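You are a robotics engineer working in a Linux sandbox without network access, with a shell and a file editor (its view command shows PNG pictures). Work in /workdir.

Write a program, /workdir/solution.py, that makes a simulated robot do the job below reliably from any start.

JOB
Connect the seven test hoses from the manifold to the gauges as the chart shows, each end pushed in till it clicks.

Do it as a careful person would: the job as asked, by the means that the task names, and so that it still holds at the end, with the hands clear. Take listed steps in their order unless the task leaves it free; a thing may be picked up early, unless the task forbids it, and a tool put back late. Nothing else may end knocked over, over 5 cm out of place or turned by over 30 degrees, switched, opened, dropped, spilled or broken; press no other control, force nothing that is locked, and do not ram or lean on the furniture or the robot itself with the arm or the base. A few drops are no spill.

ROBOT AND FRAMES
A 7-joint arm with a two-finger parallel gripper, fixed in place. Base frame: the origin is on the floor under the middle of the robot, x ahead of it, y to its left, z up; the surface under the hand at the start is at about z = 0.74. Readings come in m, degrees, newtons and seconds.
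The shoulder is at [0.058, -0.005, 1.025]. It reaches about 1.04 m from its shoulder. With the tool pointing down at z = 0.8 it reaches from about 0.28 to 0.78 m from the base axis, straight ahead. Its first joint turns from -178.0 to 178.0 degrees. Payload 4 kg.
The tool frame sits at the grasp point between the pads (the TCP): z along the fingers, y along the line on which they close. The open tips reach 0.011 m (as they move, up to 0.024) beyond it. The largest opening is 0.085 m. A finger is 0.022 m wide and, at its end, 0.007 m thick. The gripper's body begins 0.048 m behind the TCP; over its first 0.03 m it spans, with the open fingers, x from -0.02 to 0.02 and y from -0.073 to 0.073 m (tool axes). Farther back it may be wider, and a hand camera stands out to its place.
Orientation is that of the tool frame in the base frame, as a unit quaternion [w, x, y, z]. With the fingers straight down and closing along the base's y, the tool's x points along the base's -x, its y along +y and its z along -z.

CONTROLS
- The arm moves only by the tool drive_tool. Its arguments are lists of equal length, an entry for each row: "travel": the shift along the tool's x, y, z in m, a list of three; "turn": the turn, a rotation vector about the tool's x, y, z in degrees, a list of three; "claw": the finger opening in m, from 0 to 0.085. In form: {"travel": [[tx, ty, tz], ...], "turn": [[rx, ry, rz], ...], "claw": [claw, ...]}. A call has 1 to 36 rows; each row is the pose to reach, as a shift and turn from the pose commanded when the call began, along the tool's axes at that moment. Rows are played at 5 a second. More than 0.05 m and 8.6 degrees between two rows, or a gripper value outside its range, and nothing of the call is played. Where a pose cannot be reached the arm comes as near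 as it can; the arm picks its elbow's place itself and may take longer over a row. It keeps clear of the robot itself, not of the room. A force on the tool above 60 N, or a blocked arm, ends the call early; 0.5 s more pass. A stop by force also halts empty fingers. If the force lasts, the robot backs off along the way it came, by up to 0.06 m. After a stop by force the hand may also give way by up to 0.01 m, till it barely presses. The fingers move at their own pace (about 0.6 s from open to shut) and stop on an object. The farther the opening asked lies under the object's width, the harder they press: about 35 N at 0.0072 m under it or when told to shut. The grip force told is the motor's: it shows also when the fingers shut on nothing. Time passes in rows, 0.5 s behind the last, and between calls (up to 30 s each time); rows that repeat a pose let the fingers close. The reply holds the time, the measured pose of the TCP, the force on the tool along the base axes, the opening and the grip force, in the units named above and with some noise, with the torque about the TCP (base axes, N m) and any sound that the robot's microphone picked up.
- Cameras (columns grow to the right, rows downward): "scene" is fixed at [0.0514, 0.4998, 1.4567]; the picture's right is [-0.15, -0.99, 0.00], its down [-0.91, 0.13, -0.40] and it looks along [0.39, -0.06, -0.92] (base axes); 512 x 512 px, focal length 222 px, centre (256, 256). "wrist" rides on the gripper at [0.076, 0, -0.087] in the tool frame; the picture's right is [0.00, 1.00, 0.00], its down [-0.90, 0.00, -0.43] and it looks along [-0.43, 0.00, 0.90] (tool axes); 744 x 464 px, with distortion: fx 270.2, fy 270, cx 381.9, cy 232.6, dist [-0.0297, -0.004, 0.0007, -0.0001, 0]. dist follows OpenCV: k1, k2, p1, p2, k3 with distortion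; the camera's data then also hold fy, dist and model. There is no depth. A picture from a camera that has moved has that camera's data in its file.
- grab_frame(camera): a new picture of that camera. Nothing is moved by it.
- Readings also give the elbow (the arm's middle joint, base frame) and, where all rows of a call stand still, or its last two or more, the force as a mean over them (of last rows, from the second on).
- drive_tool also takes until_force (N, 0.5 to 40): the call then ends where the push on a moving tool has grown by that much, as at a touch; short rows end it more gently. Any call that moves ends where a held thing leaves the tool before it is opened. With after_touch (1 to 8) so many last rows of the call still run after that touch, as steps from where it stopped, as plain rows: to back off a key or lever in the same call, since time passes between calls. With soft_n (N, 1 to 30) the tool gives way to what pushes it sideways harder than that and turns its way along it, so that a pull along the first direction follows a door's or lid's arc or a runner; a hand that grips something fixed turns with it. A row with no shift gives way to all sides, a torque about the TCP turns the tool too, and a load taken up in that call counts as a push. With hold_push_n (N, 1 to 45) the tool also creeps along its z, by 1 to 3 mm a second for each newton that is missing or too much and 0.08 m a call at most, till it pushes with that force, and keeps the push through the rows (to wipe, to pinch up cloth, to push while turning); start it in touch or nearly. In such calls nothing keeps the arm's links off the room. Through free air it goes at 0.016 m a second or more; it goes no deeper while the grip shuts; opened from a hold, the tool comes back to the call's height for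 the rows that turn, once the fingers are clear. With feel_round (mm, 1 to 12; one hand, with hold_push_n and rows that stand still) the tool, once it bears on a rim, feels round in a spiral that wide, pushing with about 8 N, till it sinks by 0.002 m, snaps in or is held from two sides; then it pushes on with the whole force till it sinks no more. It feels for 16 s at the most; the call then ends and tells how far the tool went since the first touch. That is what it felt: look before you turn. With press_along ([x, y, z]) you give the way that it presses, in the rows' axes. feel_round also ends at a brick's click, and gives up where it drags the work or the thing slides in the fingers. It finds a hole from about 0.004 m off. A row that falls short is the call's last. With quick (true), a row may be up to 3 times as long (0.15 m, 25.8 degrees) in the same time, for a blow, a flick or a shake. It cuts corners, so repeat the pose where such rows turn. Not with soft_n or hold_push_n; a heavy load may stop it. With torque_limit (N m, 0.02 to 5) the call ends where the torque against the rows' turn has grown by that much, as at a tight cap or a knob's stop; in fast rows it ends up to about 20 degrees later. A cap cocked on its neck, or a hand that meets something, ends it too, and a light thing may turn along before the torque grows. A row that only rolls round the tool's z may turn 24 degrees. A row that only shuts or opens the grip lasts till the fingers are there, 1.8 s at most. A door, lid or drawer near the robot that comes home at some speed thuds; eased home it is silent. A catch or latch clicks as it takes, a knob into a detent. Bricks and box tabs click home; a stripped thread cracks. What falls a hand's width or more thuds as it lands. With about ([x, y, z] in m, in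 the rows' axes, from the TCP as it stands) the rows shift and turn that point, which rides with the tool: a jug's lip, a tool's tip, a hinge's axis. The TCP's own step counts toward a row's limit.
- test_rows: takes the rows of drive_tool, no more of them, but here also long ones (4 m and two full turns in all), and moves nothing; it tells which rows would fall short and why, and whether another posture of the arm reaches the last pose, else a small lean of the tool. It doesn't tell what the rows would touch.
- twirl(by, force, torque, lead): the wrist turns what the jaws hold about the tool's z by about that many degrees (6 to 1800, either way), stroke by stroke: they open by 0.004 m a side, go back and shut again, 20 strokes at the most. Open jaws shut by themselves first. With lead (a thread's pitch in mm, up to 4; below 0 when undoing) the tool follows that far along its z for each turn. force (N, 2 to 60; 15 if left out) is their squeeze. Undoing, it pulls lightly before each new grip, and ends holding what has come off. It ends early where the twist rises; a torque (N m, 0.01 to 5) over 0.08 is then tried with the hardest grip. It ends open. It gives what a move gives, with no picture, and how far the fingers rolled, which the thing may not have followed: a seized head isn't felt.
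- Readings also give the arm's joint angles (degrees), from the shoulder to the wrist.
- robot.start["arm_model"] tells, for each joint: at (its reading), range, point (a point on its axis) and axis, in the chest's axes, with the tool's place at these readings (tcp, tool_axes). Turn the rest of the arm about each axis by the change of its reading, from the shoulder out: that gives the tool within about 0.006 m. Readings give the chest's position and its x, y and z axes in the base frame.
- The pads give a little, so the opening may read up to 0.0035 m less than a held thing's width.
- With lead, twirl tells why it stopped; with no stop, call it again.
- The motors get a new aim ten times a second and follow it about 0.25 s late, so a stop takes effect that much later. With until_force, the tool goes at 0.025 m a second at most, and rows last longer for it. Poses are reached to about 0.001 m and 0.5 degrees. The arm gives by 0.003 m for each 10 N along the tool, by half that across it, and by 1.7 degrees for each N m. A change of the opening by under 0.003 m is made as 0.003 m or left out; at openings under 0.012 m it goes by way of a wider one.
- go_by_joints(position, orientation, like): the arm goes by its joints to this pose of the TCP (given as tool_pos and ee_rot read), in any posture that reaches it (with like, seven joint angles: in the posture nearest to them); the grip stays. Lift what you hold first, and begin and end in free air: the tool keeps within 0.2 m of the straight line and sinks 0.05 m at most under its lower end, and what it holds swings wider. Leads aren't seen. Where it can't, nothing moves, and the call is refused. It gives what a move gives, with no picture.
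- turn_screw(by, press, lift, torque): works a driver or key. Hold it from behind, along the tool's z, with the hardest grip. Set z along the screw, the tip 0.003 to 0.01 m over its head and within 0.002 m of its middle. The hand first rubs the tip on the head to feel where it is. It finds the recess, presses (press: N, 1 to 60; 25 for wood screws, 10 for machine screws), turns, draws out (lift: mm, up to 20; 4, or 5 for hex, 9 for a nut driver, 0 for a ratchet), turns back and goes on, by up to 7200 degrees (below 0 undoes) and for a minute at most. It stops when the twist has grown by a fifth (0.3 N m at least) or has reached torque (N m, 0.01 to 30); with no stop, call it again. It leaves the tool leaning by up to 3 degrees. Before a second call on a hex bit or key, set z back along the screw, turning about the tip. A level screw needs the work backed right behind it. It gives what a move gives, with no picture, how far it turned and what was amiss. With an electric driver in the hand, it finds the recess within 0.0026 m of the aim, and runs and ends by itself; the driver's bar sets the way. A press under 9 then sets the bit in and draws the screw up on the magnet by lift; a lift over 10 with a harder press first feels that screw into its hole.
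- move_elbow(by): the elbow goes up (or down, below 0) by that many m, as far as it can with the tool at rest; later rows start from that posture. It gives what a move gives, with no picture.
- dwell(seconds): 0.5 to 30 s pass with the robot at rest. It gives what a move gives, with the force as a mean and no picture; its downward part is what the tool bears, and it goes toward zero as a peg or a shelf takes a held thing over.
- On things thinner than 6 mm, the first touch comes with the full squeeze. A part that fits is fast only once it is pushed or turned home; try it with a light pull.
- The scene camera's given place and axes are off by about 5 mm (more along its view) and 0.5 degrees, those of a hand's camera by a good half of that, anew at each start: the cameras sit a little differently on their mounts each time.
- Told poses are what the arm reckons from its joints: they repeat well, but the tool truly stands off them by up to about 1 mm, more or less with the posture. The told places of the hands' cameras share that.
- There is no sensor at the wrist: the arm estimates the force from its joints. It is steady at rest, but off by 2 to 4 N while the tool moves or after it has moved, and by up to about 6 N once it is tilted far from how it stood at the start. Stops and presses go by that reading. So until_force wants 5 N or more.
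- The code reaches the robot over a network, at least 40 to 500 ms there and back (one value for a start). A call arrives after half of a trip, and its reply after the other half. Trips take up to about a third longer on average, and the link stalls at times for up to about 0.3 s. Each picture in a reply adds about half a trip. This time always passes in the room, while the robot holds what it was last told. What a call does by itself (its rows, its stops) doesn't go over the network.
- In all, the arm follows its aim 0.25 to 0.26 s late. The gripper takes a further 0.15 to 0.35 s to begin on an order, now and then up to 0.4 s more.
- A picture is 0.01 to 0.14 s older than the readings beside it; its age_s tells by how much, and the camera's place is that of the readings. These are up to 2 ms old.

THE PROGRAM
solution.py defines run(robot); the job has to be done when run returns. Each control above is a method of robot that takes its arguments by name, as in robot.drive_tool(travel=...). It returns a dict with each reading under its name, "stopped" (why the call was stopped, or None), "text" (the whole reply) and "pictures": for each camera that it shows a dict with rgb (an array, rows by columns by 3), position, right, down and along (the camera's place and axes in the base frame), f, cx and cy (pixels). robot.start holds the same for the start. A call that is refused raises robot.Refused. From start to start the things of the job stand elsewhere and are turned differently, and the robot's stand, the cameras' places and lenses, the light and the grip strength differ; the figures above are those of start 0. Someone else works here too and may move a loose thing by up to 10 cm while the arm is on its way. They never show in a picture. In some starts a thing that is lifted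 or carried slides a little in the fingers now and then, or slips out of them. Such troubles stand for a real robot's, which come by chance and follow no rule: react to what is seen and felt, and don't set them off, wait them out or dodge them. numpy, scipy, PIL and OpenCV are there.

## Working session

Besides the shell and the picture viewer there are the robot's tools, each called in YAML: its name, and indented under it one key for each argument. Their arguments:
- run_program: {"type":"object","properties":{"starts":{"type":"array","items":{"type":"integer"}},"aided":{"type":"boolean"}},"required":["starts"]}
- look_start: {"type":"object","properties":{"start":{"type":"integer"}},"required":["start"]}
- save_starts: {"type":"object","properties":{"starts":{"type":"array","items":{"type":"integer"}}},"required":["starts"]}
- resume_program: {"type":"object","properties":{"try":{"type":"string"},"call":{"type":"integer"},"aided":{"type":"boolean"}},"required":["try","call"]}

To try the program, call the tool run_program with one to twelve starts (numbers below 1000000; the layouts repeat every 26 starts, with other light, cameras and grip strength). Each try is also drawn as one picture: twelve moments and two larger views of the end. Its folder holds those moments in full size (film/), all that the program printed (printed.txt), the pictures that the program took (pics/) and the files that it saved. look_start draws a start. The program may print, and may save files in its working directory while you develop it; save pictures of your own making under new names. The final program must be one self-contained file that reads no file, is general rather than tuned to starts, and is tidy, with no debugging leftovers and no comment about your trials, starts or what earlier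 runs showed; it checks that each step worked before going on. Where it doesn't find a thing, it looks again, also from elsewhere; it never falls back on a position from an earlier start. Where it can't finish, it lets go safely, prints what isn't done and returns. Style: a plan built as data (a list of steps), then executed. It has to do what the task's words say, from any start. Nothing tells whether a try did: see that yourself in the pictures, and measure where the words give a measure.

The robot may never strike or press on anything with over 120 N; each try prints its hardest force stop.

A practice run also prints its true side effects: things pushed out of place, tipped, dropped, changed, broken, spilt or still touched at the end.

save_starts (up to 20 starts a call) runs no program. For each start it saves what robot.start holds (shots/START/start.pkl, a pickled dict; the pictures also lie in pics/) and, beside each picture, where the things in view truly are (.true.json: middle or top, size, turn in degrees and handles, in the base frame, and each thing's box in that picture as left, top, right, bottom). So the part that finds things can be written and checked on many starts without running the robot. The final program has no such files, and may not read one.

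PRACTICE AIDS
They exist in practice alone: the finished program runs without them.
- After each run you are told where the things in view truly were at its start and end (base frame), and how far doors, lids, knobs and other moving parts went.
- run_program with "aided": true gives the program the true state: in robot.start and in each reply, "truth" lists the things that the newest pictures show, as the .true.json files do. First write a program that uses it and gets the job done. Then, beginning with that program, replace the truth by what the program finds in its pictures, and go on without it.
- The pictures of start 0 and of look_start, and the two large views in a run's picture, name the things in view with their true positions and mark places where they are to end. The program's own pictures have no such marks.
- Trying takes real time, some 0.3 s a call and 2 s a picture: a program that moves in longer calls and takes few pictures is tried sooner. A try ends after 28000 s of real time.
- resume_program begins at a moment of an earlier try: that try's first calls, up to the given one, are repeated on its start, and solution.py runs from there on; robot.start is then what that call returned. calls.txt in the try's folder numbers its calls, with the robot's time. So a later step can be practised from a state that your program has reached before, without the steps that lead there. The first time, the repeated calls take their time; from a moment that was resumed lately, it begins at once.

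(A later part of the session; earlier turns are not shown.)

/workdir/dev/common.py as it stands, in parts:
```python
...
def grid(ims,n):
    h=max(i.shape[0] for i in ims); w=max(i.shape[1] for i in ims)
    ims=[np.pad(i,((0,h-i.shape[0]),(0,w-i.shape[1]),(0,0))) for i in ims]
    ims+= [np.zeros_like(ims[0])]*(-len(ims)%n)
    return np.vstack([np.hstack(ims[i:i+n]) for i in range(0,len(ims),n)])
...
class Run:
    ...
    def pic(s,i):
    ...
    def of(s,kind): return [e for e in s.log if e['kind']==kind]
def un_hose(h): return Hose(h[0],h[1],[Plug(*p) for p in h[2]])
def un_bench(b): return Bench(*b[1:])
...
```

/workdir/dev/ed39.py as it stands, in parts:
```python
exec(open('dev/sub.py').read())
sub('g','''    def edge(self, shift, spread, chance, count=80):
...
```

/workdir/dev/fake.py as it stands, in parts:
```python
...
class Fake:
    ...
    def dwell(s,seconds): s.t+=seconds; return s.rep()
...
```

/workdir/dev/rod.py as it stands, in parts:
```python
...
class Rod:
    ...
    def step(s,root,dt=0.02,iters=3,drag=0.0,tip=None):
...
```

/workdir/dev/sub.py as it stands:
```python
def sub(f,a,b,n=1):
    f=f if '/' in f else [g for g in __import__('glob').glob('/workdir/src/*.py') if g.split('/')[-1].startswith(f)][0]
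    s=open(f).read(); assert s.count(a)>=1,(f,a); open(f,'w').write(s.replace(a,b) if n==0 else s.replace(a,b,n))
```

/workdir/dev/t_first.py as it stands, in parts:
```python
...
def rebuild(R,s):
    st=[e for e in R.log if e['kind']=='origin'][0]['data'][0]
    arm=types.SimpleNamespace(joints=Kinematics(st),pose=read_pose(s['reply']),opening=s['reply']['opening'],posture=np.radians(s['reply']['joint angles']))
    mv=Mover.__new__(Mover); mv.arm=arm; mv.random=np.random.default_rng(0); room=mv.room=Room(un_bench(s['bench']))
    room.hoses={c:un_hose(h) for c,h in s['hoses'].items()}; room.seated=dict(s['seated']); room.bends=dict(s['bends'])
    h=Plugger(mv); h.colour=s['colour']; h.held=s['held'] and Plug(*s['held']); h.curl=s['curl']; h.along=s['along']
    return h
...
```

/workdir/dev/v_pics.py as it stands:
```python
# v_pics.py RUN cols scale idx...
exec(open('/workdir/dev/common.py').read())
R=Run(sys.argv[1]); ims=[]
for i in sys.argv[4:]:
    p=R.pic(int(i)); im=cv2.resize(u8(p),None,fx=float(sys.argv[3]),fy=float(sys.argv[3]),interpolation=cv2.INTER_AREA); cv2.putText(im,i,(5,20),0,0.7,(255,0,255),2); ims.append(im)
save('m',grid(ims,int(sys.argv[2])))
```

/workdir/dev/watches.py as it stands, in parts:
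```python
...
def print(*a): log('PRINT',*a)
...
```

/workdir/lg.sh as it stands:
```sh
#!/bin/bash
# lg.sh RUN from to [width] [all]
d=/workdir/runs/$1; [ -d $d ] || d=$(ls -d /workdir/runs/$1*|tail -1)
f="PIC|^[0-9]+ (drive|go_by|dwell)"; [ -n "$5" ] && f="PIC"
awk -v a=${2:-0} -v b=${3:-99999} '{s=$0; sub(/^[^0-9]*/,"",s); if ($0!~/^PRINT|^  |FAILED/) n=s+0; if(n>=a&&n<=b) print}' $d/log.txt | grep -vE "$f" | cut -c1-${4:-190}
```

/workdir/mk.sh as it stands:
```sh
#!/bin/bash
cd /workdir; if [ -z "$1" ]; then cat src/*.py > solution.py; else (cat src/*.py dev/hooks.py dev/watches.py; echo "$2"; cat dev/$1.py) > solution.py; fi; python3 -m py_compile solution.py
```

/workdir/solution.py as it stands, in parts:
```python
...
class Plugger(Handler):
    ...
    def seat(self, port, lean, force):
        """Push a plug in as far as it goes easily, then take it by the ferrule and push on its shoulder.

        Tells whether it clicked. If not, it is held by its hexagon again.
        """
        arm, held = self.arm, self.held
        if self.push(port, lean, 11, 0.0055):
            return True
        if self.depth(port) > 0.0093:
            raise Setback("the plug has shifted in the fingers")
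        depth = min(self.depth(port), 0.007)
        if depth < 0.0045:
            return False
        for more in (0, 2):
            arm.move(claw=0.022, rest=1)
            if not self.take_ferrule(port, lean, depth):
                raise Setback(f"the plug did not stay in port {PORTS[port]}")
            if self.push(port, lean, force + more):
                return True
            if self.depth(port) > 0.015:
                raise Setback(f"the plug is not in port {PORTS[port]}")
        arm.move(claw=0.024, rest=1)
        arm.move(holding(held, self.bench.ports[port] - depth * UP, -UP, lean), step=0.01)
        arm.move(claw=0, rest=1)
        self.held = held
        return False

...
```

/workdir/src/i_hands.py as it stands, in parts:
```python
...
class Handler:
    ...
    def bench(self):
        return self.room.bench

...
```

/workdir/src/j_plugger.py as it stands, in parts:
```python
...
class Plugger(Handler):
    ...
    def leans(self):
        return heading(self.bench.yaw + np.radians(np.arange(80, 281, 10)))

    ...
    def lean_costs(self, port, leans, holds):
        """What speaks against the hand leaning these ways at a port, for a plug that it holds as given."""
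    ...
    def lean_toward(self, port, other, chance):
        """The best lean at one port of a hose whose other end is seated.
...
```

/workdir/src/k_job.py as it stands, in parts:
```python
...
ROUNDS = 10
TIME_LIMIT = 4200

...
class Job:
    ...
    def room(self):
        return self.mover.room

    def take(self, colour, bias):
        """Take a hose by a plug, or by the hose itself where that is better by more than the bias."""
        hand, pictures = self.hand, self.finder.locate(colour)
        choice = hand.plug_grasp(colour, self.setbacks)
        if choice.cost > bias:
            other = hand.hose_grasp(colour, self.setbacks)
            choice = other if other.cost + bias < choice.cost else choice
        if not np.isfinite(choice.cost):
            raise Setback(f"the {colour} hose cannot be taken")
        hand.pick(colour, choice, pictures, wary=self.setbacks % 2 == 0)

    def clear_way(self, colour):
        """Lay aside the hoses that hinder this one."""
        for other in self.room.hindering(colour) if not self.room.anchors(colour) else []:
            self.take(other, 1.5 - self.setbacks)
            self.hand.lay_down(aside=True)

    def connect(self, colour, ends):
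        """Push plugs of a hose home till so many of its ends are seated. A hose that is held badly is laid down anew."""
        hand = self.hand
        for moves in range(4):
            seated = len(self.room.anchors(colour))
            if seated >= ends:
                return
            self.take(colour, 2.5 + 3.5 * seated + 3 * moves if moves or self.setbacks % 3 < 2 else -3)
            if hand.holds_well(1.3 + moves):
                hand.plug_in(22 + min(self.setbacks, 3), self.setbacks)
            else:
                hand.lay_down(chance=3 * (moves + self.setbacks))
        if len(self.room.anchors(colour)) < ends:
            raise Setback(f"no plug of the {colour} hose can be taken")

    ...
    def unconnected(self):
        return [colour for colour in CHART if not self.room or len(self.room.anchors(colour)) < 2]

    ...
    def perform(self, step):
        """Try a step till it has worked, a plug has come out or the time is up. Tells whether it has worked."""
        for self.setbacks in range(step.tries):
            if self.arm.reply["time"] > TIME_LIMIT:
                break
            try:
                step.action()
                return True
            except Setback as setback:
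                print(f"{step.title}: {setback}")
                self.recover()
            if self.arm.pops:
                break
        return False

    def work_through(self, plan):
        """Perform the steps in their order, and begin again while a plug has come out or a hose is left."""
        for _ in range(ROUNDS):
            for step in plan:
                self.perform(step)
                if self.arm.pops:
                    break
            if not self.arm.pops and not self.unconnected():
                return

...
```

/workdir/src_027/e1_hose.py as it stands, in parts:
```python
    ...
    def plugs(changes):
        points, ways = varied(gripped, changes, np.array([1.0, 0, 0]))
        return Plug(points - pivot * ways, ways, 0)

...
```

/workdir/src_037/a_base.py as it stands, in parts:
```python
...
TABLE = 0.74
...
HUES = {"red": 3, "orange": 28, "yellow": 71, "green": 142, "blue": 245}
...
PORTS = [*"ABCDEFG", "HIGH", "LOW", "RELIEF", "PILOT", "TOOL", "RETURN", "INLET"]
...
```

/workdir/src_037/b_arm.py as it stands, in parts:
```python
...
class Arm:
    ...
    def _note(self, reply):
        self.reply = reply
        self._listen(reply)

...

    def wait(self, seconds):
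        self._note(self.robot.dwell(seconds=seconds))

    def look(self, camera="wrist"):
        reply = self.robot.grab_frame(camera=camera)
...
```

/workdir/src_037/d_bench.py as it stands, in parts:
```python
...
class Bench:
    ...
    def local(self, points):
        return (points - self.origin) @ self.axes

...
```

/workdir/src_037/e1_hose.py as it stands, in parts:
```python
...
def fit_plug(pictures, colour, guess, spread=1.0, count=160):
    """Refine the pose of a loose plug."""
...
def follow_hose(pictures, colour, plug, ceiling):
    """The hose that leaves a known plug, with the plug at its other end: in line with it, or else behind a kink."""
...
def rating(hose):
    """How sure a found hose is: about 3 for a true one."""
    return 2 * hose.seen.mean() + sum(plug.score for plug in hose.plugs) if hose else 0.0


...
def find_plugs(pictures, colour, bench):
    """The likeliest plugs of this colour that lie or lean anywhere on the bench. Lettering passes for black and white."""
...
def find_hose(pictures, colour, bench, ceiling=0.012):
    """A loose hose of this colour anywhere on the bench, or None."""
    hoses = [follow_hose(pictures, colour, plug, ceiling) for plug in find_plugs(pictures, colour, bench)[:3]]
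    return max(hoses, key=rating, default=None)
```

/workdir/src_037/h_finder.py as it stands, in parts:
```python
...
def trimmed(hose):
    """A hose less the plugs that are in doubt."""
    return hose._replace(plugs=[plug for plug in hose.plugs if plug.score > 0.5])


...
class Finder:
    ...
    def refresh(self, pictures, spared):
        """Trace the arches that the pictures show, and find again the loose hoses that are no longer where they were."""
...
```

```bash
cd /workdir && cat src/h_finder.py; ./lg.sh 037_start54 403 450 200 | head -20
```

```text
# ---------------------------------------------------------------- looking for things

SURE = 2.15


def trimmed(hose):
    """A hose less the plugs that are in doubt."""
    return hose._replace(plugs=[plug for plug in hose.plugs if plug.score > 0.5])


def end_rating(hose):
    """How sure the free plug of a hose that is seated at one end is: about 1.2 for a true one."""
    return sum(plug.score + 0.4 * hose.seen[-22:].mean() + 0.25 * hose.seen.mean() for plug in hose.plugs)


class Finder:
    """Keeps the room up to date by looking at it."""

    def __init__(self, mover):
        self.arm, self.mover = mover.arm, mover

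    @property
    def room(self):
        return self.mover.room

    @property
    def bench(self):
        return self.room.bench

    def find_bench(self):
        """Find the ports, and from them how the hand camera sits on its mount."""
        arm, mover = self.arm, self.mover
        if self.room:
            mover.step_aside(mover.random.uniform(-70, 20))
        mover.room = Room(spot_gauge_box(arm.look("scene"))[0])
        overview = mover.view(self.bench.world([0, 0.08, 0.38]), self.bench.ports, self.bench.ey)
        bench, score = match_ports(overview, self.bench) if overview else (None, 0)
        if score < 0.25:
            raise Setback("the ports are not where the gauge box seemed to be")
        mover.room = Room(bench)
        spots = (((-0.1, 0.05, 0.24), (-0.7, 0.7)), ((0, 0.11, 0.22), (0, 1)), ((0.1, 0.05, 0.24), (0.7, 0.7)),
                 ((0, -0.05, 0.26), (0, 1)))
        pictures = [mover.view(bench.world(spot), bench.ports, bench.axes[:, :2] @ facing) for spot, facing in spots]
        bench, arm.mount = calibrate([overview, *filter(None, pictures)], bench)
        mover.room = Room(bench)
        table = lattice(bench.world([0, 0.05, 0]), bench.ex, bench.ey, 0.4, 0.1, 0.005)
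        uv = overview.project(table[abs(bench.local(table)[..., 0]) > 0.2])
        grey = np.median(sample(overview.rgb, uv[overview.shows(uv)]), 0)
        arm.balance = arm.balance * grey.mean() / grey

    def survey(self, colours):
        """Look over both sides of the bench for these loose hoses, and farther out while one is in doubt."""
        bench, found = self.bench, {}
        near = ((0.3, -0.13), (0.18, -0.04), (0.32, 0.04), (0.18, 0.11), (0.3, 0.19))
        far = ((0.42, 0.02), (0.44, 0.17), (0.36, 0.29), (0.22, 0.26))
        for side, spots in ((-1, near[::-1]), (1, near), (1, far), (-1, far)):
            wanted = [colour for colour in colours if spots is not far or rating(found.get(colour)) < SURE]
            pictures = []
            for x, y in spots if wanted else []:
                strip = lattice(bench.world([side * (x + 0.26) / 2, y, 0]), bench.ex, bench.ey, 0.16, 0.08, 0.04)
                pictures += self.mover.views([bench.world([side * x, y, 0.27])], strip.reshape(-1, 3), bench.ey)
            for colour in wanted:
                hose = find_hose(pictures, colour, bench)
                if rating(hose) > rating(found.get(colour)) and (rating(hose) > 1.9 or hose.plugs[0].score > 0.62):
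                    found[colour] = hose
        self.room.hoses.update({colour: trimmed(hose) for colour, hose in found.items()})
        return found

    def refresh(self, pictures, spared):
        """Trace the arches that the pictures show, and find again the loose hoses that are no longer where they were."""
        for colour, hose in list(self.room.hoses.items()):
            ends = [self.room.ferrule(port) for port in self.room.anchors(colour)]
            if len(ends) == 2:
                points, seen = trace_hose(pictures, colour, ends[0], UP, 0.22, ends[1])
                sure = ndimage.uniform_filter1d(seen, 5) > 0.53
                if sure.mean() > 0.15:
                    self.room.hoses[colour] = guessed(points if sure.mean() > 0.6 else np.vstack([points[sure], arch(*ends).points]))
            elif colour != spared and not ends:
                seen = np.sum([picture.shows(picture.project(hose.points)) for picture in pictures], 0) > 1
                match = hose_match(pictures, colour, hose.points, unit(np.gradient(hose.points, axis=0)))
                if seen.sum() > 15 and (match[seen] < 0.2).mean() > 0.35:
                    hose = find_hose(pictures, colour, self.bench)
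                    if rating(hose) > SURE:
                        self.room.hoses[colour] = trimmed(hose)

    def look_around(self, middle, region, facing, height, radius, count):
        """Pictures of a region from spots on a ring above its middle."""
        angles = np.arctan2(facing[1], facing[0]) + np.pi / 2 + np.arange(count) * 2 * np.pi / count
        return self.mover.views([*(at_height(middle, height) + radius * heading(angles))], region, facing)

    def locate_loose(self, colour):
        """Find a loose hose where it was last known, else anywhere. Gives the pictures that show it."""
        room, bench = self.room, self.bench
        for height, sure, ceiling in ((0.2, SURE, 0.012), (0.3, SURE, 0.08), (None, None, None), (0.22, 1.75, 0.08)):
            hose = room.hoses.get(colour)
            if height is None:
                self.survey([colour])
            elif hose:
                tips = [tip_of(plug) for plug in hose.plugs]
                middle = np.mean([*tips, hose.points.mean(0)], 0)
                facing = unit(sum(plug.way for plug in hose.plugs) + 0.7 * bench.ey)
                region = np.vstack([hose.points[::8], *tips * 3])
                if not tips:
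                    height, region = height + 0.05, np.vstack([region + 0.06 * heading(k * np.pi / 2) for k in range(4)])
                pictures = self.look_around(middle, region, facing, height, 0.4 * height, 2 if height < 0.27 else 3)
                hose = find_hose(pictures, colour, bench, ceiling)
                if rating(hose) > 1.75:
                    room.hoses[colour] = trimmed(hose)
                if rating(hose) > sure:
                    self.refresh(pictures, colour)
                    return pictures
        raise Setback(f"the {colour} hose was not found")

    def free_ends(self, pictures, colour, port):
        """The ways in which a hose may run from its seated end: as traced from there, and from each plug in sight."""
        hose = follow_hose(pictures, colour, self.room.seated_plug(port), 0.13)
        hoses = [hose._replace(plugs=hose.plugs[1:])]
        for plug in find_plugs(pictures, colour, self.bench)[:2]:
            if 0.03 < np.linalg.norm(plug.centre - self.bench.ports[port]) < 0.39:
                points, seen = trace_hose(pictures, colour, plug.centre - 0.025 * plug.way, -plug.way, 0.13, self.room.ferrule(port))
                hoses.append(Hose(points[::-1], seen[::-1], [plug]))
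        return [hose._replace(plugs=[plug for plug in hose.plugs if plug.score > 0.68 or not self.deceptive(plug.centre)])
                for hose in hoses]

    def deceptive(self, point):
        """Whether a plug at a point would be on the fixtures, in the air, or where the fingers have found none before."""
        return (self.bench.surface(point) > TABLE or point[2] > TABLE + 0.035
                or any(np.linalg.norm(point - miss) < 0.02 for miss in self.room.misses))

    def locate_free_end(self, colour, port):
        """Follow a hose from its seated end to its other plug. Gives the pictures that show it."""
        bench, room, top = self.bench, self.room, self.bench.ports[port]
        end = room.hoses[colour].points[-1]
        away = unit((end - top) * [1, 1, 0])
        side = np.cross(UP, away)
        region = np.array([end + along * away + beside * side for along in (-0.08, 0, 0.08) for beside in (-0.07, 0.07)]
                          + [top, top + 0.12 * UP, (top + end) / 2 + 0.1 * UP])
        pictures = self.mover.views([at_height(end, 0.26) - 0.03 * away + 0.09 * k * side for k in (-1, 1)], region, bench.ey)
        for attempt in range(4):
            hoses = self.free_ends(pictures, colour, port)
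            hose = max(hoses, key=end_rating)
            if end_rating(hose) > 0.87 and hose.plugs[0].score > 0.6 - 0.03 * attempt:
                break
            rooted = hoses[0].seen[:25].mean() > 0.35
            hose = hoses[0]._replace(plugs=[])
            if attempt == 3 and not rooted:
                raise Setback(f"the free end of the {colour} hose was not found")
            if attempt < 3:
                middle = hose.points[-3] if rooted else top + 0.14 * heading(attempt * 2.1 + bench.yaw)
                region = lattice(middle, bench.ex, bench.ey, 0.08, 0.08, 0.08).reshape(-1, 3)
                height = 0.22 + 0.04 * attempt if rooted else 0.36
                pictures = pictures[-4:] + self.look_around(middle, region, heading(bench.yaw + attempt), height, 0.09, 2)
        room.hoses[colour] = hose
        self.refresh(pictures, colour)
        return pictures

    def find_pulled_plugs(self):
        """After plugs were heard to come out, find the ports that have lost them."""
        bench, room = self.bench, self.room
        if not self.arm.pops:
            return
        spots = [bench.world([x, y, 0.33]) for x, y in ((-0.13, -0.06), (0, -0.1), (0.13, -0.06), (0.17, 0.12), (-0.17, 0.12))]
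        pictures = self.mover.views(spots, bench.ports, bench.ey)
        holes = {port: sum(spot_port(picture, bench.ports[port], 0.003) is not None for picture in pictures)
                 for port in room.seated}
        for port in sorted(holes, key=holes.get, reverse=True)[:self.arm.pops]:
            if holes[port] > 1:
                room.unseat(port)
        self.arm.pops = 0

    def doubtful_plugs(self):
        """The ports whose plugs, seen from the side, stand out or do not show."""
        bench, room = self.bench, self.room
        plugs = [(colour, room.seated_plug(port)) for port, colour in room.seated.items()]
        region = np.array([plug.centre for _, plug in plugs])
        spots = bench.world([[side * x, y, 0.19] for side in (-1, 1)
                             for x, y in ((0.08, -0.15), (0.19, -0.11), (0.26, 0.01))[::side]])
        pictures = [self.mover.view(spot, region, spot - region.mean(0), -0.6) for spot in spots]
        rises, scores = plug_rises([*filter(None, pictures)], plugs)
        return [port for port, rise, score in zip(room.seated, rises, scores) if rise > 0.0018 or score < 0.2]

    def locate(self, colour):
        ports = self.room.anchors(colour)
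        return self.locate_free_end(colour, ports[0]) if ports else self.locate_loose(colour)


===== 403 t=981 plug in one end of the black hose
< 450 survey 9.0s 
     black r2.14 (101.0 373.7 25.0) az152 el-64 s0.58 | (220.6 305.0 186.9) az-166 el6 s0.52
```

```bash
cd /workdir && sed -n 1,82p src/e1_hose.py; sed -n 125,164p src/e1_hose.py;  sed -n 199,262p src/e1_hose.py
```

```text
# ---------------------------------------------------------------- hoses and plugs

LOOSE_CUES = {"hex outline": 0.2, "hex ridges": 0.1, "hex end": 0.1, "hex blots": -0.2, "nose": 0.1, "tip": 0.05,
              "ferrule": 0.1, "hose edges": 0.1, "collar edge": 0.05, "hose": 0.25, "collar": 0.1, "collar ends": 0.15,
              "tinted ferrule": -0.12, "tinted hex": -0.08}
HELD_CUES = {"hex ridges": 0.25, "hex end": 0.15, "hex back": 0.1, "hex blots": -0.25, "nose": 0.25, "tip": 0.1,
             "ferrule": 0.1, "ferrule end": 0.08, "hose edges": 0.05, "collar sides": 0.07}
SEATED_CUES = {"hex end": 0.3, "collar": 0.2, "collar ends": 0.15, "ferrule end": 0.1, "collar sides": 0.1,
               "hex outline": 0.1, "tinted ferrule": -0.08, "hex blots": -0.07, "tinted hex": -0.04}


def across(way, upward=UP):
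    """Two unit vectors square to a direction: one sideways, one upward."""
    first = unit(np.cross(upward + [1e-4, 2e-4, 0], way))
    return first, np.cross(way, first)


def hose_match(pictures, colour, points, ways):
    """How well the pictures show a hose of this colour running through points, from 0 to 1."""
    total, weight = 0.0, 0.0
    for picture in pictures:
        side = 0.005 * unit(np.cross(ways, points - picture.position))
        uv = picture.project(np.stack([points, points + side, points - side]))
        middle, left, right = sample(picture.tint(colour), uv)
        seen = picture.shows(uv[0])
        total = total + seen * np.sqrt(np.clip(middle - 0.8 * np.maximum(left, right), 0, 1) + 0.01)
        weight = weight + seen
    return ((total + 0.15) / (weight + 0.6)) ** 2


def trace_hose(pictures, colour, start, way, ceiling, goal=None, step=0.006, beam=300):
    """Follow a hose in space from one ferrule, perhaps to a known upright one. Gives its points and how well each showed."""
    bends = np.radians([0] + [9] * 6 + [19] * 6 + [31] * 6)[:, None]
    around = np.radians([0] + [*range(0, 360, 60), *range(30, 360, 60), *range(0, 360, 60)])[:, None]
    paths, seen, ways, gain = start[None, None], np.ones((1, 1)), way[None], np.zeros(1)
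    for left in np.arange(round(HOSE_LENGTH / step))[::-1] * step:
        first, second = (axis[:, None] for axis in across(ways))
        ways = np.cos(bends) * ways[:, None] + np.sin(bends) * (np.cos(around) * first + np.sin(around) * second)
        points = paths[:, -1, None] + step * ways
        match = hose_match(pictures, colour, points, ways)
        height = points[..., 2] - TABLE
        astray = 100 * over(0.002, height) + 8 * over(height, ceiling)
        if goal is not None:
            to_goal = goal + min(left, 0.018) * UP - points
            detour = 0.02 * (1 - dot(unit(to_goal), ways)) * (left > 0.03)
            astray += 15 * over(np.linalg.norm(to_goal, axis=-1) + detour, over(left, 0.018) + 0.008)
        gain = (gain[:, None] + 0.7 * np.tanh(match / 0.4) - 0.9 * bends[:, 0] ** 2 - astray).ravel()
        points, ways, match = points.reshape(-1, 3), ways.reshape(-1, 3), match.ravel()
        order = np.argsort(-gain)[:8 * beam]
        cells = np.round(np.c_[points[order] / 0.0025, ways[order] / 0.3]) @ 307.0 ** np.arange(6)
        keep = order[np.sort(np.unique(cells, return_index=True)[1])[:beam]]
        parents = keep // len(bends)
        paths = np.concatenate([paths[parents], points[keep, None]], 1)
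        seen, ways, gain = np.c_[seen[parents], match[keep]], ways[keep], gain[keep]
    return paths[0], seen[0]


def plug_cues(picture, colour, centre, way, roll, weights, upward=UP):
    """For plug poses, how well one picture shows their outline and colours, and what its word is worth.

    At a roll of zero, a flat of the hexagon faces upward.
    """
    sight = centre - picture.position
    side = unit(np.cross(way, sight))
    front = np.cross(way, side)
    axes = np.stack([way, side, front], 1) / 1000
    pixel = np.linalg.norm(sight, axis=1)[:, None, None] / picture.focal[0]
    first, second = across(way, upward)
    twist = (roll + np.arctan2(dot(front, first), dot(front, second)) + np.pi / 6) % (np.pi / 3) - np.pi / 6
    twist = np.degrees(twist)[:, None]

    def surface(along, radius, angle):
        """Points on the plug: mm along it, mm from its axis, degrees from the side that faces the camera."""
        local = np.broadcast_arrays(along, radius * np.sin(np.radians(angle)), radius * np.cos(np.radians(angle)))
        return centre[:, None] + np.stack(local, -1) @ axes

    def contrast(one, other):
        uv = picture.project(np.stack([one, other]))
        one, other = sample(picture.tones(), uv)
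        seen = picture.shows(uv).all(0)
        jump = np.linalg.norm(((one - other) * seen[..., None]).sum(1), axis=1) / np.maximum(seen.sum(1), 1)
        return np.where(seen.any(1), jump / (jump + 0.2), 0.4)
def plug_match(pictures, colour, centre, way, roll, weights=LOOSE_CUES):
    """How well plug poses explain the pictures: about 0.7 for a plug, under 0.45 for anything else."""
    total, weight = 0.0, 250.0
    for picture in pictures:
        if picture.shows(picture.project(centre)).any():
            score, worth = plug_cues(picture, colour, centre, way, roll, weights)
            total, weight = total + worth * score, weight + worth
    return total / weight + np.zeros(len(centre))


def climb(score, spread, rounds, count):
    """The values that score best, found by sampling around the best so far."""
    random = np.random.default_rng(0)
    mean, cover = np.zeros(len(spread)), np.diag(np.square(spread))
    for _ in range(rounds):
        tries = random.multivariate_normal(mean, cover, count)
        scores = score(tries)
        best = tries[np.argsort(-scores)[:count // 8]]
        cover = 0.75 * (best - mean).T @ (best - mean) / len(best) + 0.15 * cover
        mean = best.mean(0)
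    return mean, float(scores.max())


def varied(plug, changes, upward=UP):
    """Centres and directions of a plug shifted along, beside and above itself and turned sideways and upward."""
    axes = np.stack([plug.way, *across(plug.way, upward)])
    return plug.centre + changes[..., :3] @ axes, unit(plug.way + changes[..., 3:5] @ axes[1:])


def fit_plug(pictures, colour, guess, spread=1.0, count=160):
    """Refine the pose of a loose plug."""
    def score(changes):
        centres, ways = varied(guess, changes)
        lowest = centres[:, 2] + np.minimum(0.013 * ways[:, 2] - 0.006, 0.025 * ways[:, 2] - 0.002)
        return plug_match(pictures, colour, centres, ways, changes[:, 5]) - 30 * np.maximum(TABLE - lowest, 0)

    change, best = climb(score, np.r_[spread * np.array([0.003, 0.0015, 0.0015, 0.14, 0.14]), 0.5], 9, count)
    return Plug(*varied(guess, change), best)



def best_plugs(pictures, colour, centres, ways, count):
    """The best few distinct plugs among many guesses, each refined."""
    score = plug_match(pictures, colour, centres, ways, 0.0)
    plugs = []
    while len(plugs) < count and score.max() > 0:
        k = score.argmax()
        plugs.append(fit_plug(pictures, colour, Plug(centres[k], ways[k], 0)))
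        score[(np.linalg.norm(centres - centres[k], axis=1) < 0.012) & (ways @ ways[k] > 0.7)] = 0
    return sorted(plugs, key=lambda plug: -plug.score)


def follow_hose(pictures, colour, plug, ceiling):
    """The hose that leaves a known plug, with the plug at its other end: in line with it, or else behind a kink."""
    points, seen = trace_hose(pictures, colour, plug.centre - 0.025 * plug.way, -plug.way, ceiling)
    random, plugs = np.random.default_rng(0), []
    for count, kink, doubt, kept in ((900, 0.2, 0.001, 2), (5000, 1.0, 0.003, 4)):
        ends = random.integers(len(points) - 9, len(points), count)
        ways = unit(unit(points[ends] - points[ends - 2]) + random.normal(0, kink, (count, 3)))
        centres = points[ends] + ways * random.uniform(0.022, 0.04, (count, 1)) + random.normal(0, doubt, (count, 3))
        plugs = sorted(plugs + best_plugs(pictures, colour, centres, ways, kept), key=lambda plug: -plug.score)[:1]
        if plugs and plugs[0].score > 0.55 or seen.mean() < 0.45:
            break
    return Hose(points, seen, [plug] + plugs)


def rating(hose):
    """How sure a found hose is: about 3 for a true one."""
    return 2 * hose.seen.mean() + sum(plug.score for plug in hose.plugs) if hose else 0.0


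def tinted(pictures, colour, points):
    """Those of the points that two or more pictures show, mostly in this colour."""
    tint, seen = np.zeros((2, len(points)))
    for picture in pictures:
        uv = picture.project(points)
        tint, seen = tint + sample(picture.tint(colour) * picture.clear, uv), seen + picture.shows(uv)
    return points[(tint > 0.35 * (0.5 + seen)) & (seen > 1)]


def find_plugs(pictures, colour, bench):
    """The likeliest plugs of this colour that lie or lean anywhere on the bench. Lettering passes for black and white."""
    grid = lattice(bench.world([0, 0.11, 0]), bench.ex, bench.ey, 0.6, 0.33, 0.0025).reshape(-1, 3)
    grid[:, 2] = bench.surface(grid)
    grid = grid[(grid[:, 2] == TABLE) | (colour in HUES)]
    grid = np.vstack([tinted(pictures, colour, grid + height * UP) for height in np.arange(0.005, 0.045, 0.007)])
    ways = heading(np.radians(np.arange(0, 360, 15.0)))
    points, ways = np.repeat(grid, len(ways), 0), np.tile(ways, (len(grid), 1))
    slope = over(points[:, 2] - bench.surface(points), 0.005)[:, None] / 0.05
    ways = np.sqrt(1 - slope ** 2) * ways - slope * UP
    for back in (0, 0.007, 0.014):
        if len(points):
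            keep = hose_match(pictures, colour, points - back * ways, ways) > 0.25
            points, ways = points[keep], ways[keep]
    plugs = best_plugs(pictures, colour, points + 0.028 * ways + 0.001 * UP, ways, 5) if len(points) else []
    return [plug for plug in plugs if plug.score > 0.42]


def find_hose(pictures, colour, bench, ceiling=0.012):
    """A loose hose of this colour anywhere on the bench, or None."""
    hoses = [follow_hose(pictures, colour, plug, ceiling) for plug in find_plugs(pictures, colour, bench)[:3]]
    return max(hoses, key=rating, default=None)
```

```bash
cd /workdir && python3 dev/v_pics.py 037_start54 3 0.68 385 405 407 409 411 413; ./lg.sh 037_start54 403 451 150 all | grep -v "go_by\|PIC" | head; python3 - <<'EOF'
exec(open('/workdir/dev/common.py').read())
R=Run('037_start54')
s=[e for e in R.of('state') if e['call']<=403][-1]['state']; B=un_bench(s['bench'])
h=un_hose(s['hoses']['black']); print((B.local(h.points[::6])*1000).round(0).tolist(),[(B.local(p.centre)*1000).round(0) for p in h.plugs])
for e in R.of('find_hose'):
    if 403<e['call']<452 and e['result']:
        h=e['result']; print(e['call'],round(rating(h),2),round(h.seen.mean(),2),[((B.local(p.centre)*1000).round(0).tolist(),round(p.score,2)) for p in h.plugs])
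EOF
```

```text
403 drive 981.0 1 q [-42, 55, 0, 79, -47, 67, 130] (250.7 173.6 88.6) F [-1.02, -0.23, -0.22] o 0.0299 0.0   
===== 403 t=981 plug in one end of the black hose
< 450 survey 9.0s 
     black r2.14 (101.0 373.7 25.0) az152 el-64 s0.58 | (220.6 305.0 186.9) az-166 el6 s0.52
[[244.0, 64.0, 6.0], [279.0, 56.0, 6.0], [314.0, 52.0, 6.0], [350.0, 45.0, 4.0], [379.0, 25.0, 7.0], [368.0, -4.0, 5.0], [335.0, 7.0, 3.0], [309.0, 32.0, 3.0], [287.0, 60.0, 2.0], [264.0, 88.0, 4.0]] [array([220.,  69.,   8.]), array([246., 114.,   8.])]Traceback (most recent call last):
  File "<stdin>", line 7, in <module>
  File "/workdir/src/e1_hose.py", line 227, in rating
    return 2 * hose.seen.mean() + sum(plug.score for plug in hose.plugs) if hose else 0.0
               ^^^^^^^^^
AttributeError: 'list' object has no attribute 'seen'
```

View /workdir/v/m.png

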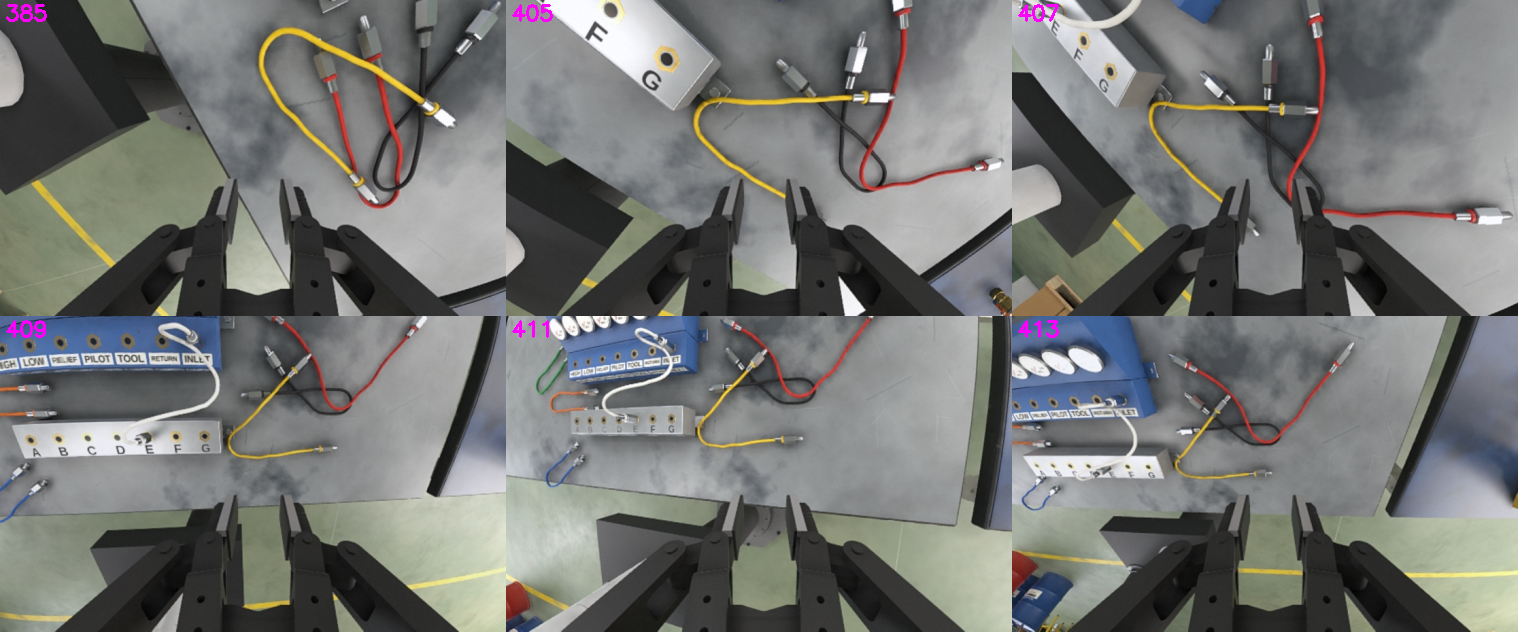

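```bash
cd /workdir && export OMP_NUM_THREADS=1 OPENBLAS_NUM_THREADS=1; python3 - <<'EOF'
exec(open('/workdir/dev/common.py').read())
R=Run('037_start54')
s=[e for e in R.of('state') if e['call']<=403][-1]['state']; B=un_bench(s['bench'])
for e in R.of('find_hose'):
    if 403<e['call']<452 and e['result']:
        h=un_hose(e['result']); print(e['call'],round(rating(h),2),round(h.seen.mean(),2),[((B.local(p.centre)*1000).round(0).tolist(),round(p.score,2)) for p in h.plugs])
    elif 403<e['call']<452: print(e['call'],None)
for idx in ((405,407),(409,411,413)):
    P=[R.pic(i) for i in idx]
    print([((B.local(p.centre)*1000).round(0).tolist(),round(p.score,2)) for p in find_plugs(P,'black',B)])
    for p in un_hose(s['hoses']['black']).plugs:
        q=fit_plug(P,'black',p); h=follow_hose(P,'black',q,0.03); print('  known',round(q.score,2),round(rating(h),2),round(h.seen.mean(),2),[round(x.score,2) for x in h.plugs])
# extent of plugs over all layouts
ys=[]
for d in sorted(glob.glob('/workdir/runs/03[467]_start*')):
    Q=Run(d.split('/')[-1]); e=Q.of('survey')[0]; st=Q.of('state')[0]['state']; b=un_bench(st['bench'])
    for c,h in e['result'].items():
        h=un_hose(h); ys.append((b.local(h.points)[:,1].max().round(3),max(b.local(p.centre)[1] for p in h.plugs).round(3),b.local(h.plugs[0].centre)[0].round(3),c,d[-7:]))
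for y in sorted(ys)[-8:]: print(*y)
EOF
```

```text
407 1.79 0.44 [([258.0, 102.0, 6.0], 0.46), ([244.0, 91.0, 42.0], 0.44)]
413 1.57 0.41 [([321.0, 72.0, 7.0], 0.43), ([286.0, 107.0, 108.0], 0.33)]
423 None
434 1.44 0.34 [([-120.0, 36.0, 19.0], 0.44), ([153.0, 63.0, 102.0], 0.33)]
442 2.14 0.52 [([101.0, 374.0, 25.0], 0.58), ([221.0, 305.0, 187.0], 0.52)]
450 1.82 0.48 [([109.0, -53.0, 18.0], 0.44), ([-182.0, 3.0, 149.0], 0.42)]
[([258.0, 102.0, 6.0], 0.46), ([369.0, 52.0, 24.0], 0.46)]
  known 0.48 1.61 0.36 [0.48, 0.41]
  known 0.55 1.6 0.32 [0.55, 0.41]
[([292.0, 113.0, 7.0], 0.53), ([247.0, 74.0, 10.0], 0.46), ([321.0, 72.0, 7.0], 0.43)]
  known 0.46 1.34 0.3 [0.46, 0.27]
  known 0.49 1.36 0.3 [0.49, 0.27]Traceback (most recent call last):
  File "<stdin>", line 16, in <module>
  File "<string>", line 68, in un_bench
TypeError: 'NoneType' object is not subscriptable
```

```bash
cd /workdir && export OMP_NUM_THREADS=1 OPENBLAS_NUM_THREADS=1; python3 - <<'EOF'
exec(open('/workdir/dev/common.py').read())
ys=[]
for d in sorted(glob.glob('/workdir/runs/03[467]_start*')):
    Q=Run(d.split('/')[-1])
    for e in Q.of('state'):
        st=e['state']
        if not st['bench'] or e['at']!='plug_grasp': continue
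        b=un_bench(st['bench']); c=e['args'][0]; h=un_hose(st['hoses'][c])
        for p in h.plugs:
            if p.score>0.68: ys.append((*b.local(p.centre)[[1,0]].round(3),c,d[-11:],e['call']))
for y in sorted(ys)[-8:]: print(*y)
EOF
sed -n 44,80p src/f_room.py
```

```text
0.247 0.202 yellow 034_start10 443
0.249 -0.23 green 034_start17 892
0.25 0.211 yellow 034_start19 236
0.252 0.212 yellow 036_start45 230
0.253 0.212 yellow 037_start71 213
0.259 0.233 yellow 036_start34 130
0.354 -0.046 black 037_start54 599
0.385 -0.123 black 037_start54 599
def guessed(points):
    """A hose that is believed to run through points, but has not been seen there."""
    return Hose(points, np.zeros(len(points)), [])


def arch(ferrule, other):
    return guessed(curve(ferrule, 0.17 * UP, other, 0.17 * UP))


def trailing(ferrule, end):
    return guessed(curve(ferrule, 0.09 * UP, end, 0.3 * (ferrule - end)))


def outline(hose):
    """The points of a hose and its plugs, and how well each showed."""
    plugs = [plug.centre + along * plug.way for plug in hose.plugs for along in np.arange(-0.018, 0.025, 0.006)]
    return np.vstack([hose.points, *plugs]), np.r_[hose.seen, np.full(len(plugs), 0.5)]


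def crossings(upper, lower):
    """How many more times one hose passes over another than under it."""
    (a, a_seen), (b, b_seen) = outline(upper), outline(lower)
    apart = np.linalg.norm((a[:, None] - b)[..., :2], axis=-1)
    places, count = ndimage.label(apart < 0.0075, np.ones((3, 3)))
    total = 0
    for i, j in ndimage.minimum_position(apart, places, range(1, count + 1)):
        if apart[i, j] < 0.0043:
            here, there = slice(max(i - 1, 0), i + 2), slice(max(j - 1, 0), j + 2)
            total += np.sign(125 * (a[here, 2].mean() - b[there, 2].mean()) + a_seen[here].min() - b_seen[there].min())
    return total


class Room:
    """What is known to be on the bench, and how far the hand stays from it."""

    def __init__(self, bench):
        self.bench = bench
```

```bash
cd /workdir && export OMP_NUM_THREADS=1 OPENBLAS_NUM_THREADS=1; cat > dev/ed40.py <<'EOF'
exec(open('dev/sub.py').read())
sub('e1','''    grid = grid[(grid[:, 2] == TABLE) | (colour in HUES)]
''','''    grid = grid[(grid[:, 2] == TABLE) & (bench.local(grid)[:, 1] < 0.3) | (colour in HUES)]
''')
sub('h','''                hose = find_hose(pictures, colour, bench, ceiling)
                if rating(hose) > 1.75:
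                    room.hoses[colour] = trimmed(hose)
                if rating(hose) > sure:
                    self.refresh(pictures, colour)
                    return pictures
''','''                hose = find_hose(pictures, colour, bench, ceiling)
                self.refresh(pictures, colour)
                if rating(hose) > min(sure, 1.9):
                    room.hoses[colour] = trimmed(hose)
                if rating(hose) > sure:
                    return pictures
''')
sub('k','''        hand = self.hand
        for moves in range(4):
''','''        hand = self.hand
        if self.setbacks == 2:
            self.clear_way(colour)
        for moves in range(4):
''')
sub('k','''        """Try a step till it has worked, a plug has come out or the time is up. Tells whether it has worked."""
        for self.setbacks in range(step.tries):
            if self.arm.reply["time"] > TIME_LIMIT:
                break
''','''        """Try a step till it has worked, a plug has come out or it is too late. Tells whether it has worked."""
        for self.setbacks in range(step.tries):
''')
sub('k','''            if self.arm.pops:
                break
        return False
''','''            if self.arm.pops or self.late:
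                break
        return False
''')
sub('k','''            if not self.arm.pops and not self.unconnected():
''','''            if self.late or not (self.arm.pops or self.unconnected()):
''')
sub('k','''    def take(self, colour, bias):
''','''    @property
    def late(self):
        return self.arm.reply["time"] > PATIENCE

    def take(self, colour, bias):
''')
sub('k','TIME_LIMIT = 4200','PATIENCE = 3600  # seconds after which nothing is tried a second time')
sub('b','''    def wait(self, seconds):
        self._note(self.robot.dwell(seconds=seconds))

''','')
EOF
python3 dev/ed40.py; grep -n "\.wait(" src/*.py; cat > dev/t_l4.py <<'EOF'
__name__='x'
exec(open('/workdir/dev/t_first.py').read())
for d in sorted(glob.glob('/workdir/runs/03[67]_start*')):
    R=Run(d.split('/')[-1])
    res={e['call']:e['result'] for e in R.of('lean_toward')}
    for e in R.of('state'):
        if e['at']!='lean_toward' or e['args'][0]>=7 or e['call'] not in res: continue
        h=rebuild(R,e['state']); az=lambda v:np.degrees(np.arctan2(*(v@h.bench.axes)[1::-1]))
        new=h.lean_toward(*e['args'][:2],0); lc=h.lean_costs(e['args'][0],h.leans,h.held)
        print(d[-11:],e['call'],PORTS[e['args'][0]],'curl %.1f old %.0f (%.1f) new %.0f (%.1f)'%(h.curl,az(res[e['call']]),lc[np.argmax(h.leans@res[e['call']])],az(new),lc[np.argmax(h.leans@new)]))
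EOF
python3 dev/t_l4.py
```

```text
036_start35 85 E curl 0.2 old 170 (0.2) new 170 (0.2)
036_start35 152 E curl -1.0 old -140 (1.2) new -30 (1.2)
036_start35 249 E curl 1.0 old -160 (0.6) new 170 (0.6)
036_start35 483 C curl 0.1 old 170 (0.0) new 170 (0.0)
036_start41 995 F curl -1.0 old -60 (3.2) new -30 (3.3)
036_start46 546 D curl 1.0 old -50 (5.2) new -50 (5.2)
036_start46 566 D curl 1.0 old -50 (4.9) new -50 (4.9)
037_start54 82 E curl -1.0 old 170 (0.0) new -30 (0.3)
037_start66 403 F curl 1.0 old -70 (1.7) new -70 (1.7)
037_start66 455 F curl 1.0 old -90 (2.1) new -60 (2.0)
037_start68 87 E curl 1.0 old 170 (0.0) new 170 (0.0)
037_start73 89 G curl -0.8 old -160 (0.9) new -40 (0.9)
037_start73 187 G curl -1.0 old -150 (0.0) new -40 (0.0)
037_start73 537 G curl -1.0 old -160 (0.6) new -40 (0.6)
037_start74 86 G curl -0.9 old -160 (0.3) new -50 (0.3)
037_start74 461 A curl -1.0 old -90 (0.6) new -90 (0.6)
```

```bash
cd /workdir && export OMP_NUM_THREADS=1 OPENBLAS_NUM_THREADS=1; python3 - <<'EOF'
exec(open('dev/sub.py').read())
sub('e1','''    total, weight = 0.0, 0.0
    for picture in pictures:
        side = 0.005''','''    total = weight = np.zeros(points.shape[:-1])
    for picture in pictures:
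        side = 0.005''')
EOF
cat dev/full.py; grep -n "TIME_LIMIT" dev/*.py src/*.py | head; ./mk.sh full ""; (timeout 200 python3 dev/fake.py 016_start23 | tail -5) & (FORCE=1 timeout 200 python3 dev/fake.py 016_start18 | tail -5); wait
```

```text
class Enough(Exception): pass
_p3=Job.perform
def _perform3(self,step):
    if STEP[0]>=globals().get('LIMIT',99) or self.arm.robot.time>globals().get('TMAX',9999): raise Enough()
    ok=_p3(self,step)
    if not ok and globals().get('STOP',0): raise Enough()
    return ok
Job.perform=_perform3
_run=run
def run(robot):
    origin(robot)
    def go():
        try: _run(Counted(robot))
        except Enough: pass
    guarded(go)
dev/ed37f.py:6:            if self.arm.reply["time"] > TIME_LIMIT:
dev/ed37f.py:9:sub('k','''                if self.arm.reply["time"] > TIME_LIMIT:
dev/ed37f.py:12:sub('k','TIME_LIMIT = 5000','TIME_LIMIT = 4200')
dev/ed40.py:27:            if self.arm.reply["time"] > TIME_LIMIT:
dev/ed40.py:49:sub('k','TIME_LIMIT = 4200','PATIENCE = 3600  # seconds after which nothing is tried a second time')
seated 0 t 4848.8 calls 1703
seated 0 t 5005.3 calls 1730
```

```bash
cd /workdir && grep PRINT /tmp/fake016_start23/log.txt | sed 's/.*: //' | sort | uniq -c | sort -rn | head -5; grep -n "snap\|depth\|0.79\|top" dev/fake.py | head -20; grep -m3 "push" /tmp/fake016_start23/log.txt; python3 dev/t_seat.py 2>&1 | head -6
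```

```text
     36 the plug has shifted in the fingers
      1 the yellow hose does not join port C to gauge TOOL.
      1 the white hose does not join port E to gauge INLET.
      1 the red hose does not join port A to gauge RELIEF.
      1 the orange hose does not join port F to gauge PILOT.
15:        return {'time':round(s.t,1),'tool_pos':s.pose.p.tolist(),'ee_rot':[w,x,y,z],'joint angles':np.degrees(s.q).tolist(),'wrist_force':[0,0,0],'opening':s.o,'grip_force':5,'stopped':None,'text':h+('\nout of reach' if short else '')}
72:            n=max(1,len(travel)//2); r=_dt(s,travel[:n],turn[:n],claw[:n],**k); r['stopped']='as was asked'; return r
< 28 push 0.0s False depth 10.0 
< 73 push 0.0s False depth 10.0 
< 134 push 0.0s False depth 10.0 
550 430
score [0.34 0.4  0.48 0.59 0.67 0.72 0.78 0.83 0.87]
d [5.3 5.5 5.7 6.5 7.  7.4 7.9 8.1 8.5]
F [ 5.1   6.9   8.61  9.34  9.75 10.36 11.36 12.33 13.04]
err [-1.   -1.   -1.    0.44  0.99  1.46  2.4   3.59  4.39]
sh [0.14 0.22 0.32 0.7  1.09 1.5  2.28 4.32 6.44]
```

```bash
cd /workdir && export OMP_NUM_THREADS=1 OPENBLAS_NUM_THREADS=1; sed -i 's/> 0.0093:/> 0.093:/' solution.py; (timeout 200 python3 dev/fake.py 016_start23 | tail -3) & (FORCE=1 timeout 200 python3 dev/fake.py 016_start18 | tail -3); wait;  grep -h "PRINT\|Error" /tmp/fake016_start{23,18}/log.txt | sed 's/.*: //' | sort | uniq -c | sort -rn | head -8; (FAULT=40 timeout 100 python3 dev/fake.py 016_start12 | tail -3); grep -c Traceback /tmp/fake016_start12/log.txt; ./mk.sh full ""
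```

```text
seated 0 t 4848.8 calls 1703
seated 0 t 5005.3 calls 1730
     71 the plug has shifted in the fingers
      2 the yellow hose does not join port C to gauge TOOL.
      2 the white hose does not join port E to gauge INLET.
      2 the red hose does not join port A to gauge RELIEF.
      2 the orange hose does not join port F to gauge PILOT.
      2 the green hose does not join port D to gauge LOW.
      2 the blue hose does not join port B to gauge HIGH.
      2 the black hose does not join port G to gauge RETURN.
0
```

```bash
cd /workdir && export OMP_NUM_THREADS=1 OPENBLAS_NUM_THREADS=1; sed -n 1,8p dev/fake.py | cut -c1-220; sed -i 's/> 0.0093:/> 0.093:/' src/j_plugger.py;  (timeout 100 python3 dev/fake.py 016_start23 | tail -3) & (FORCE=1 timeout 100 python3 dev/fake.py 016_start18 | tail -3); wait; sed -i 's/> 0.093:/> 0.0093:/' src/j_plugger.py; grep -h "PRINT\|Error" /tmp/fake016_start{23,18}/log.txt | sed 's/.*: //' | sort | uniq -c | sort -rn | head -8; ./mk.sh full ""; grep -n "0.0093\|0.093" solution.py
```

```text
# offline planner test with a kinematic stand-in for the robot; usage: fake.py RUN
import os,sys; os.makedirs('/tmp/fake'+sys.argv[1],exist_ok=True); os.chdir('/tmp/fake'+sys.argv[1])
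exec(open('/workdir/dev/common.py').read())
for _f in ('hooks','watches'): exec(compile(open(f'/workdir/dev/{_f}.py').read(),_f,'exec'))
import builtins
name=sys.argv[1]; start=int(name.split('start')[1])
st=pickle.load(open(f'/workdir/shots/{start%26}/start.pkl','rb'))
class Fake:
seated 14 t 1548.2 calls 582
seated 14 t 1940.4 calls 705
      2 there is no place to lay a hose down
1927:        if self.depth(port) > 0.0093:
```

```bash
cd /workdir && ./mk.sh full "TMAX=3900"
```

```text
(no output)
```

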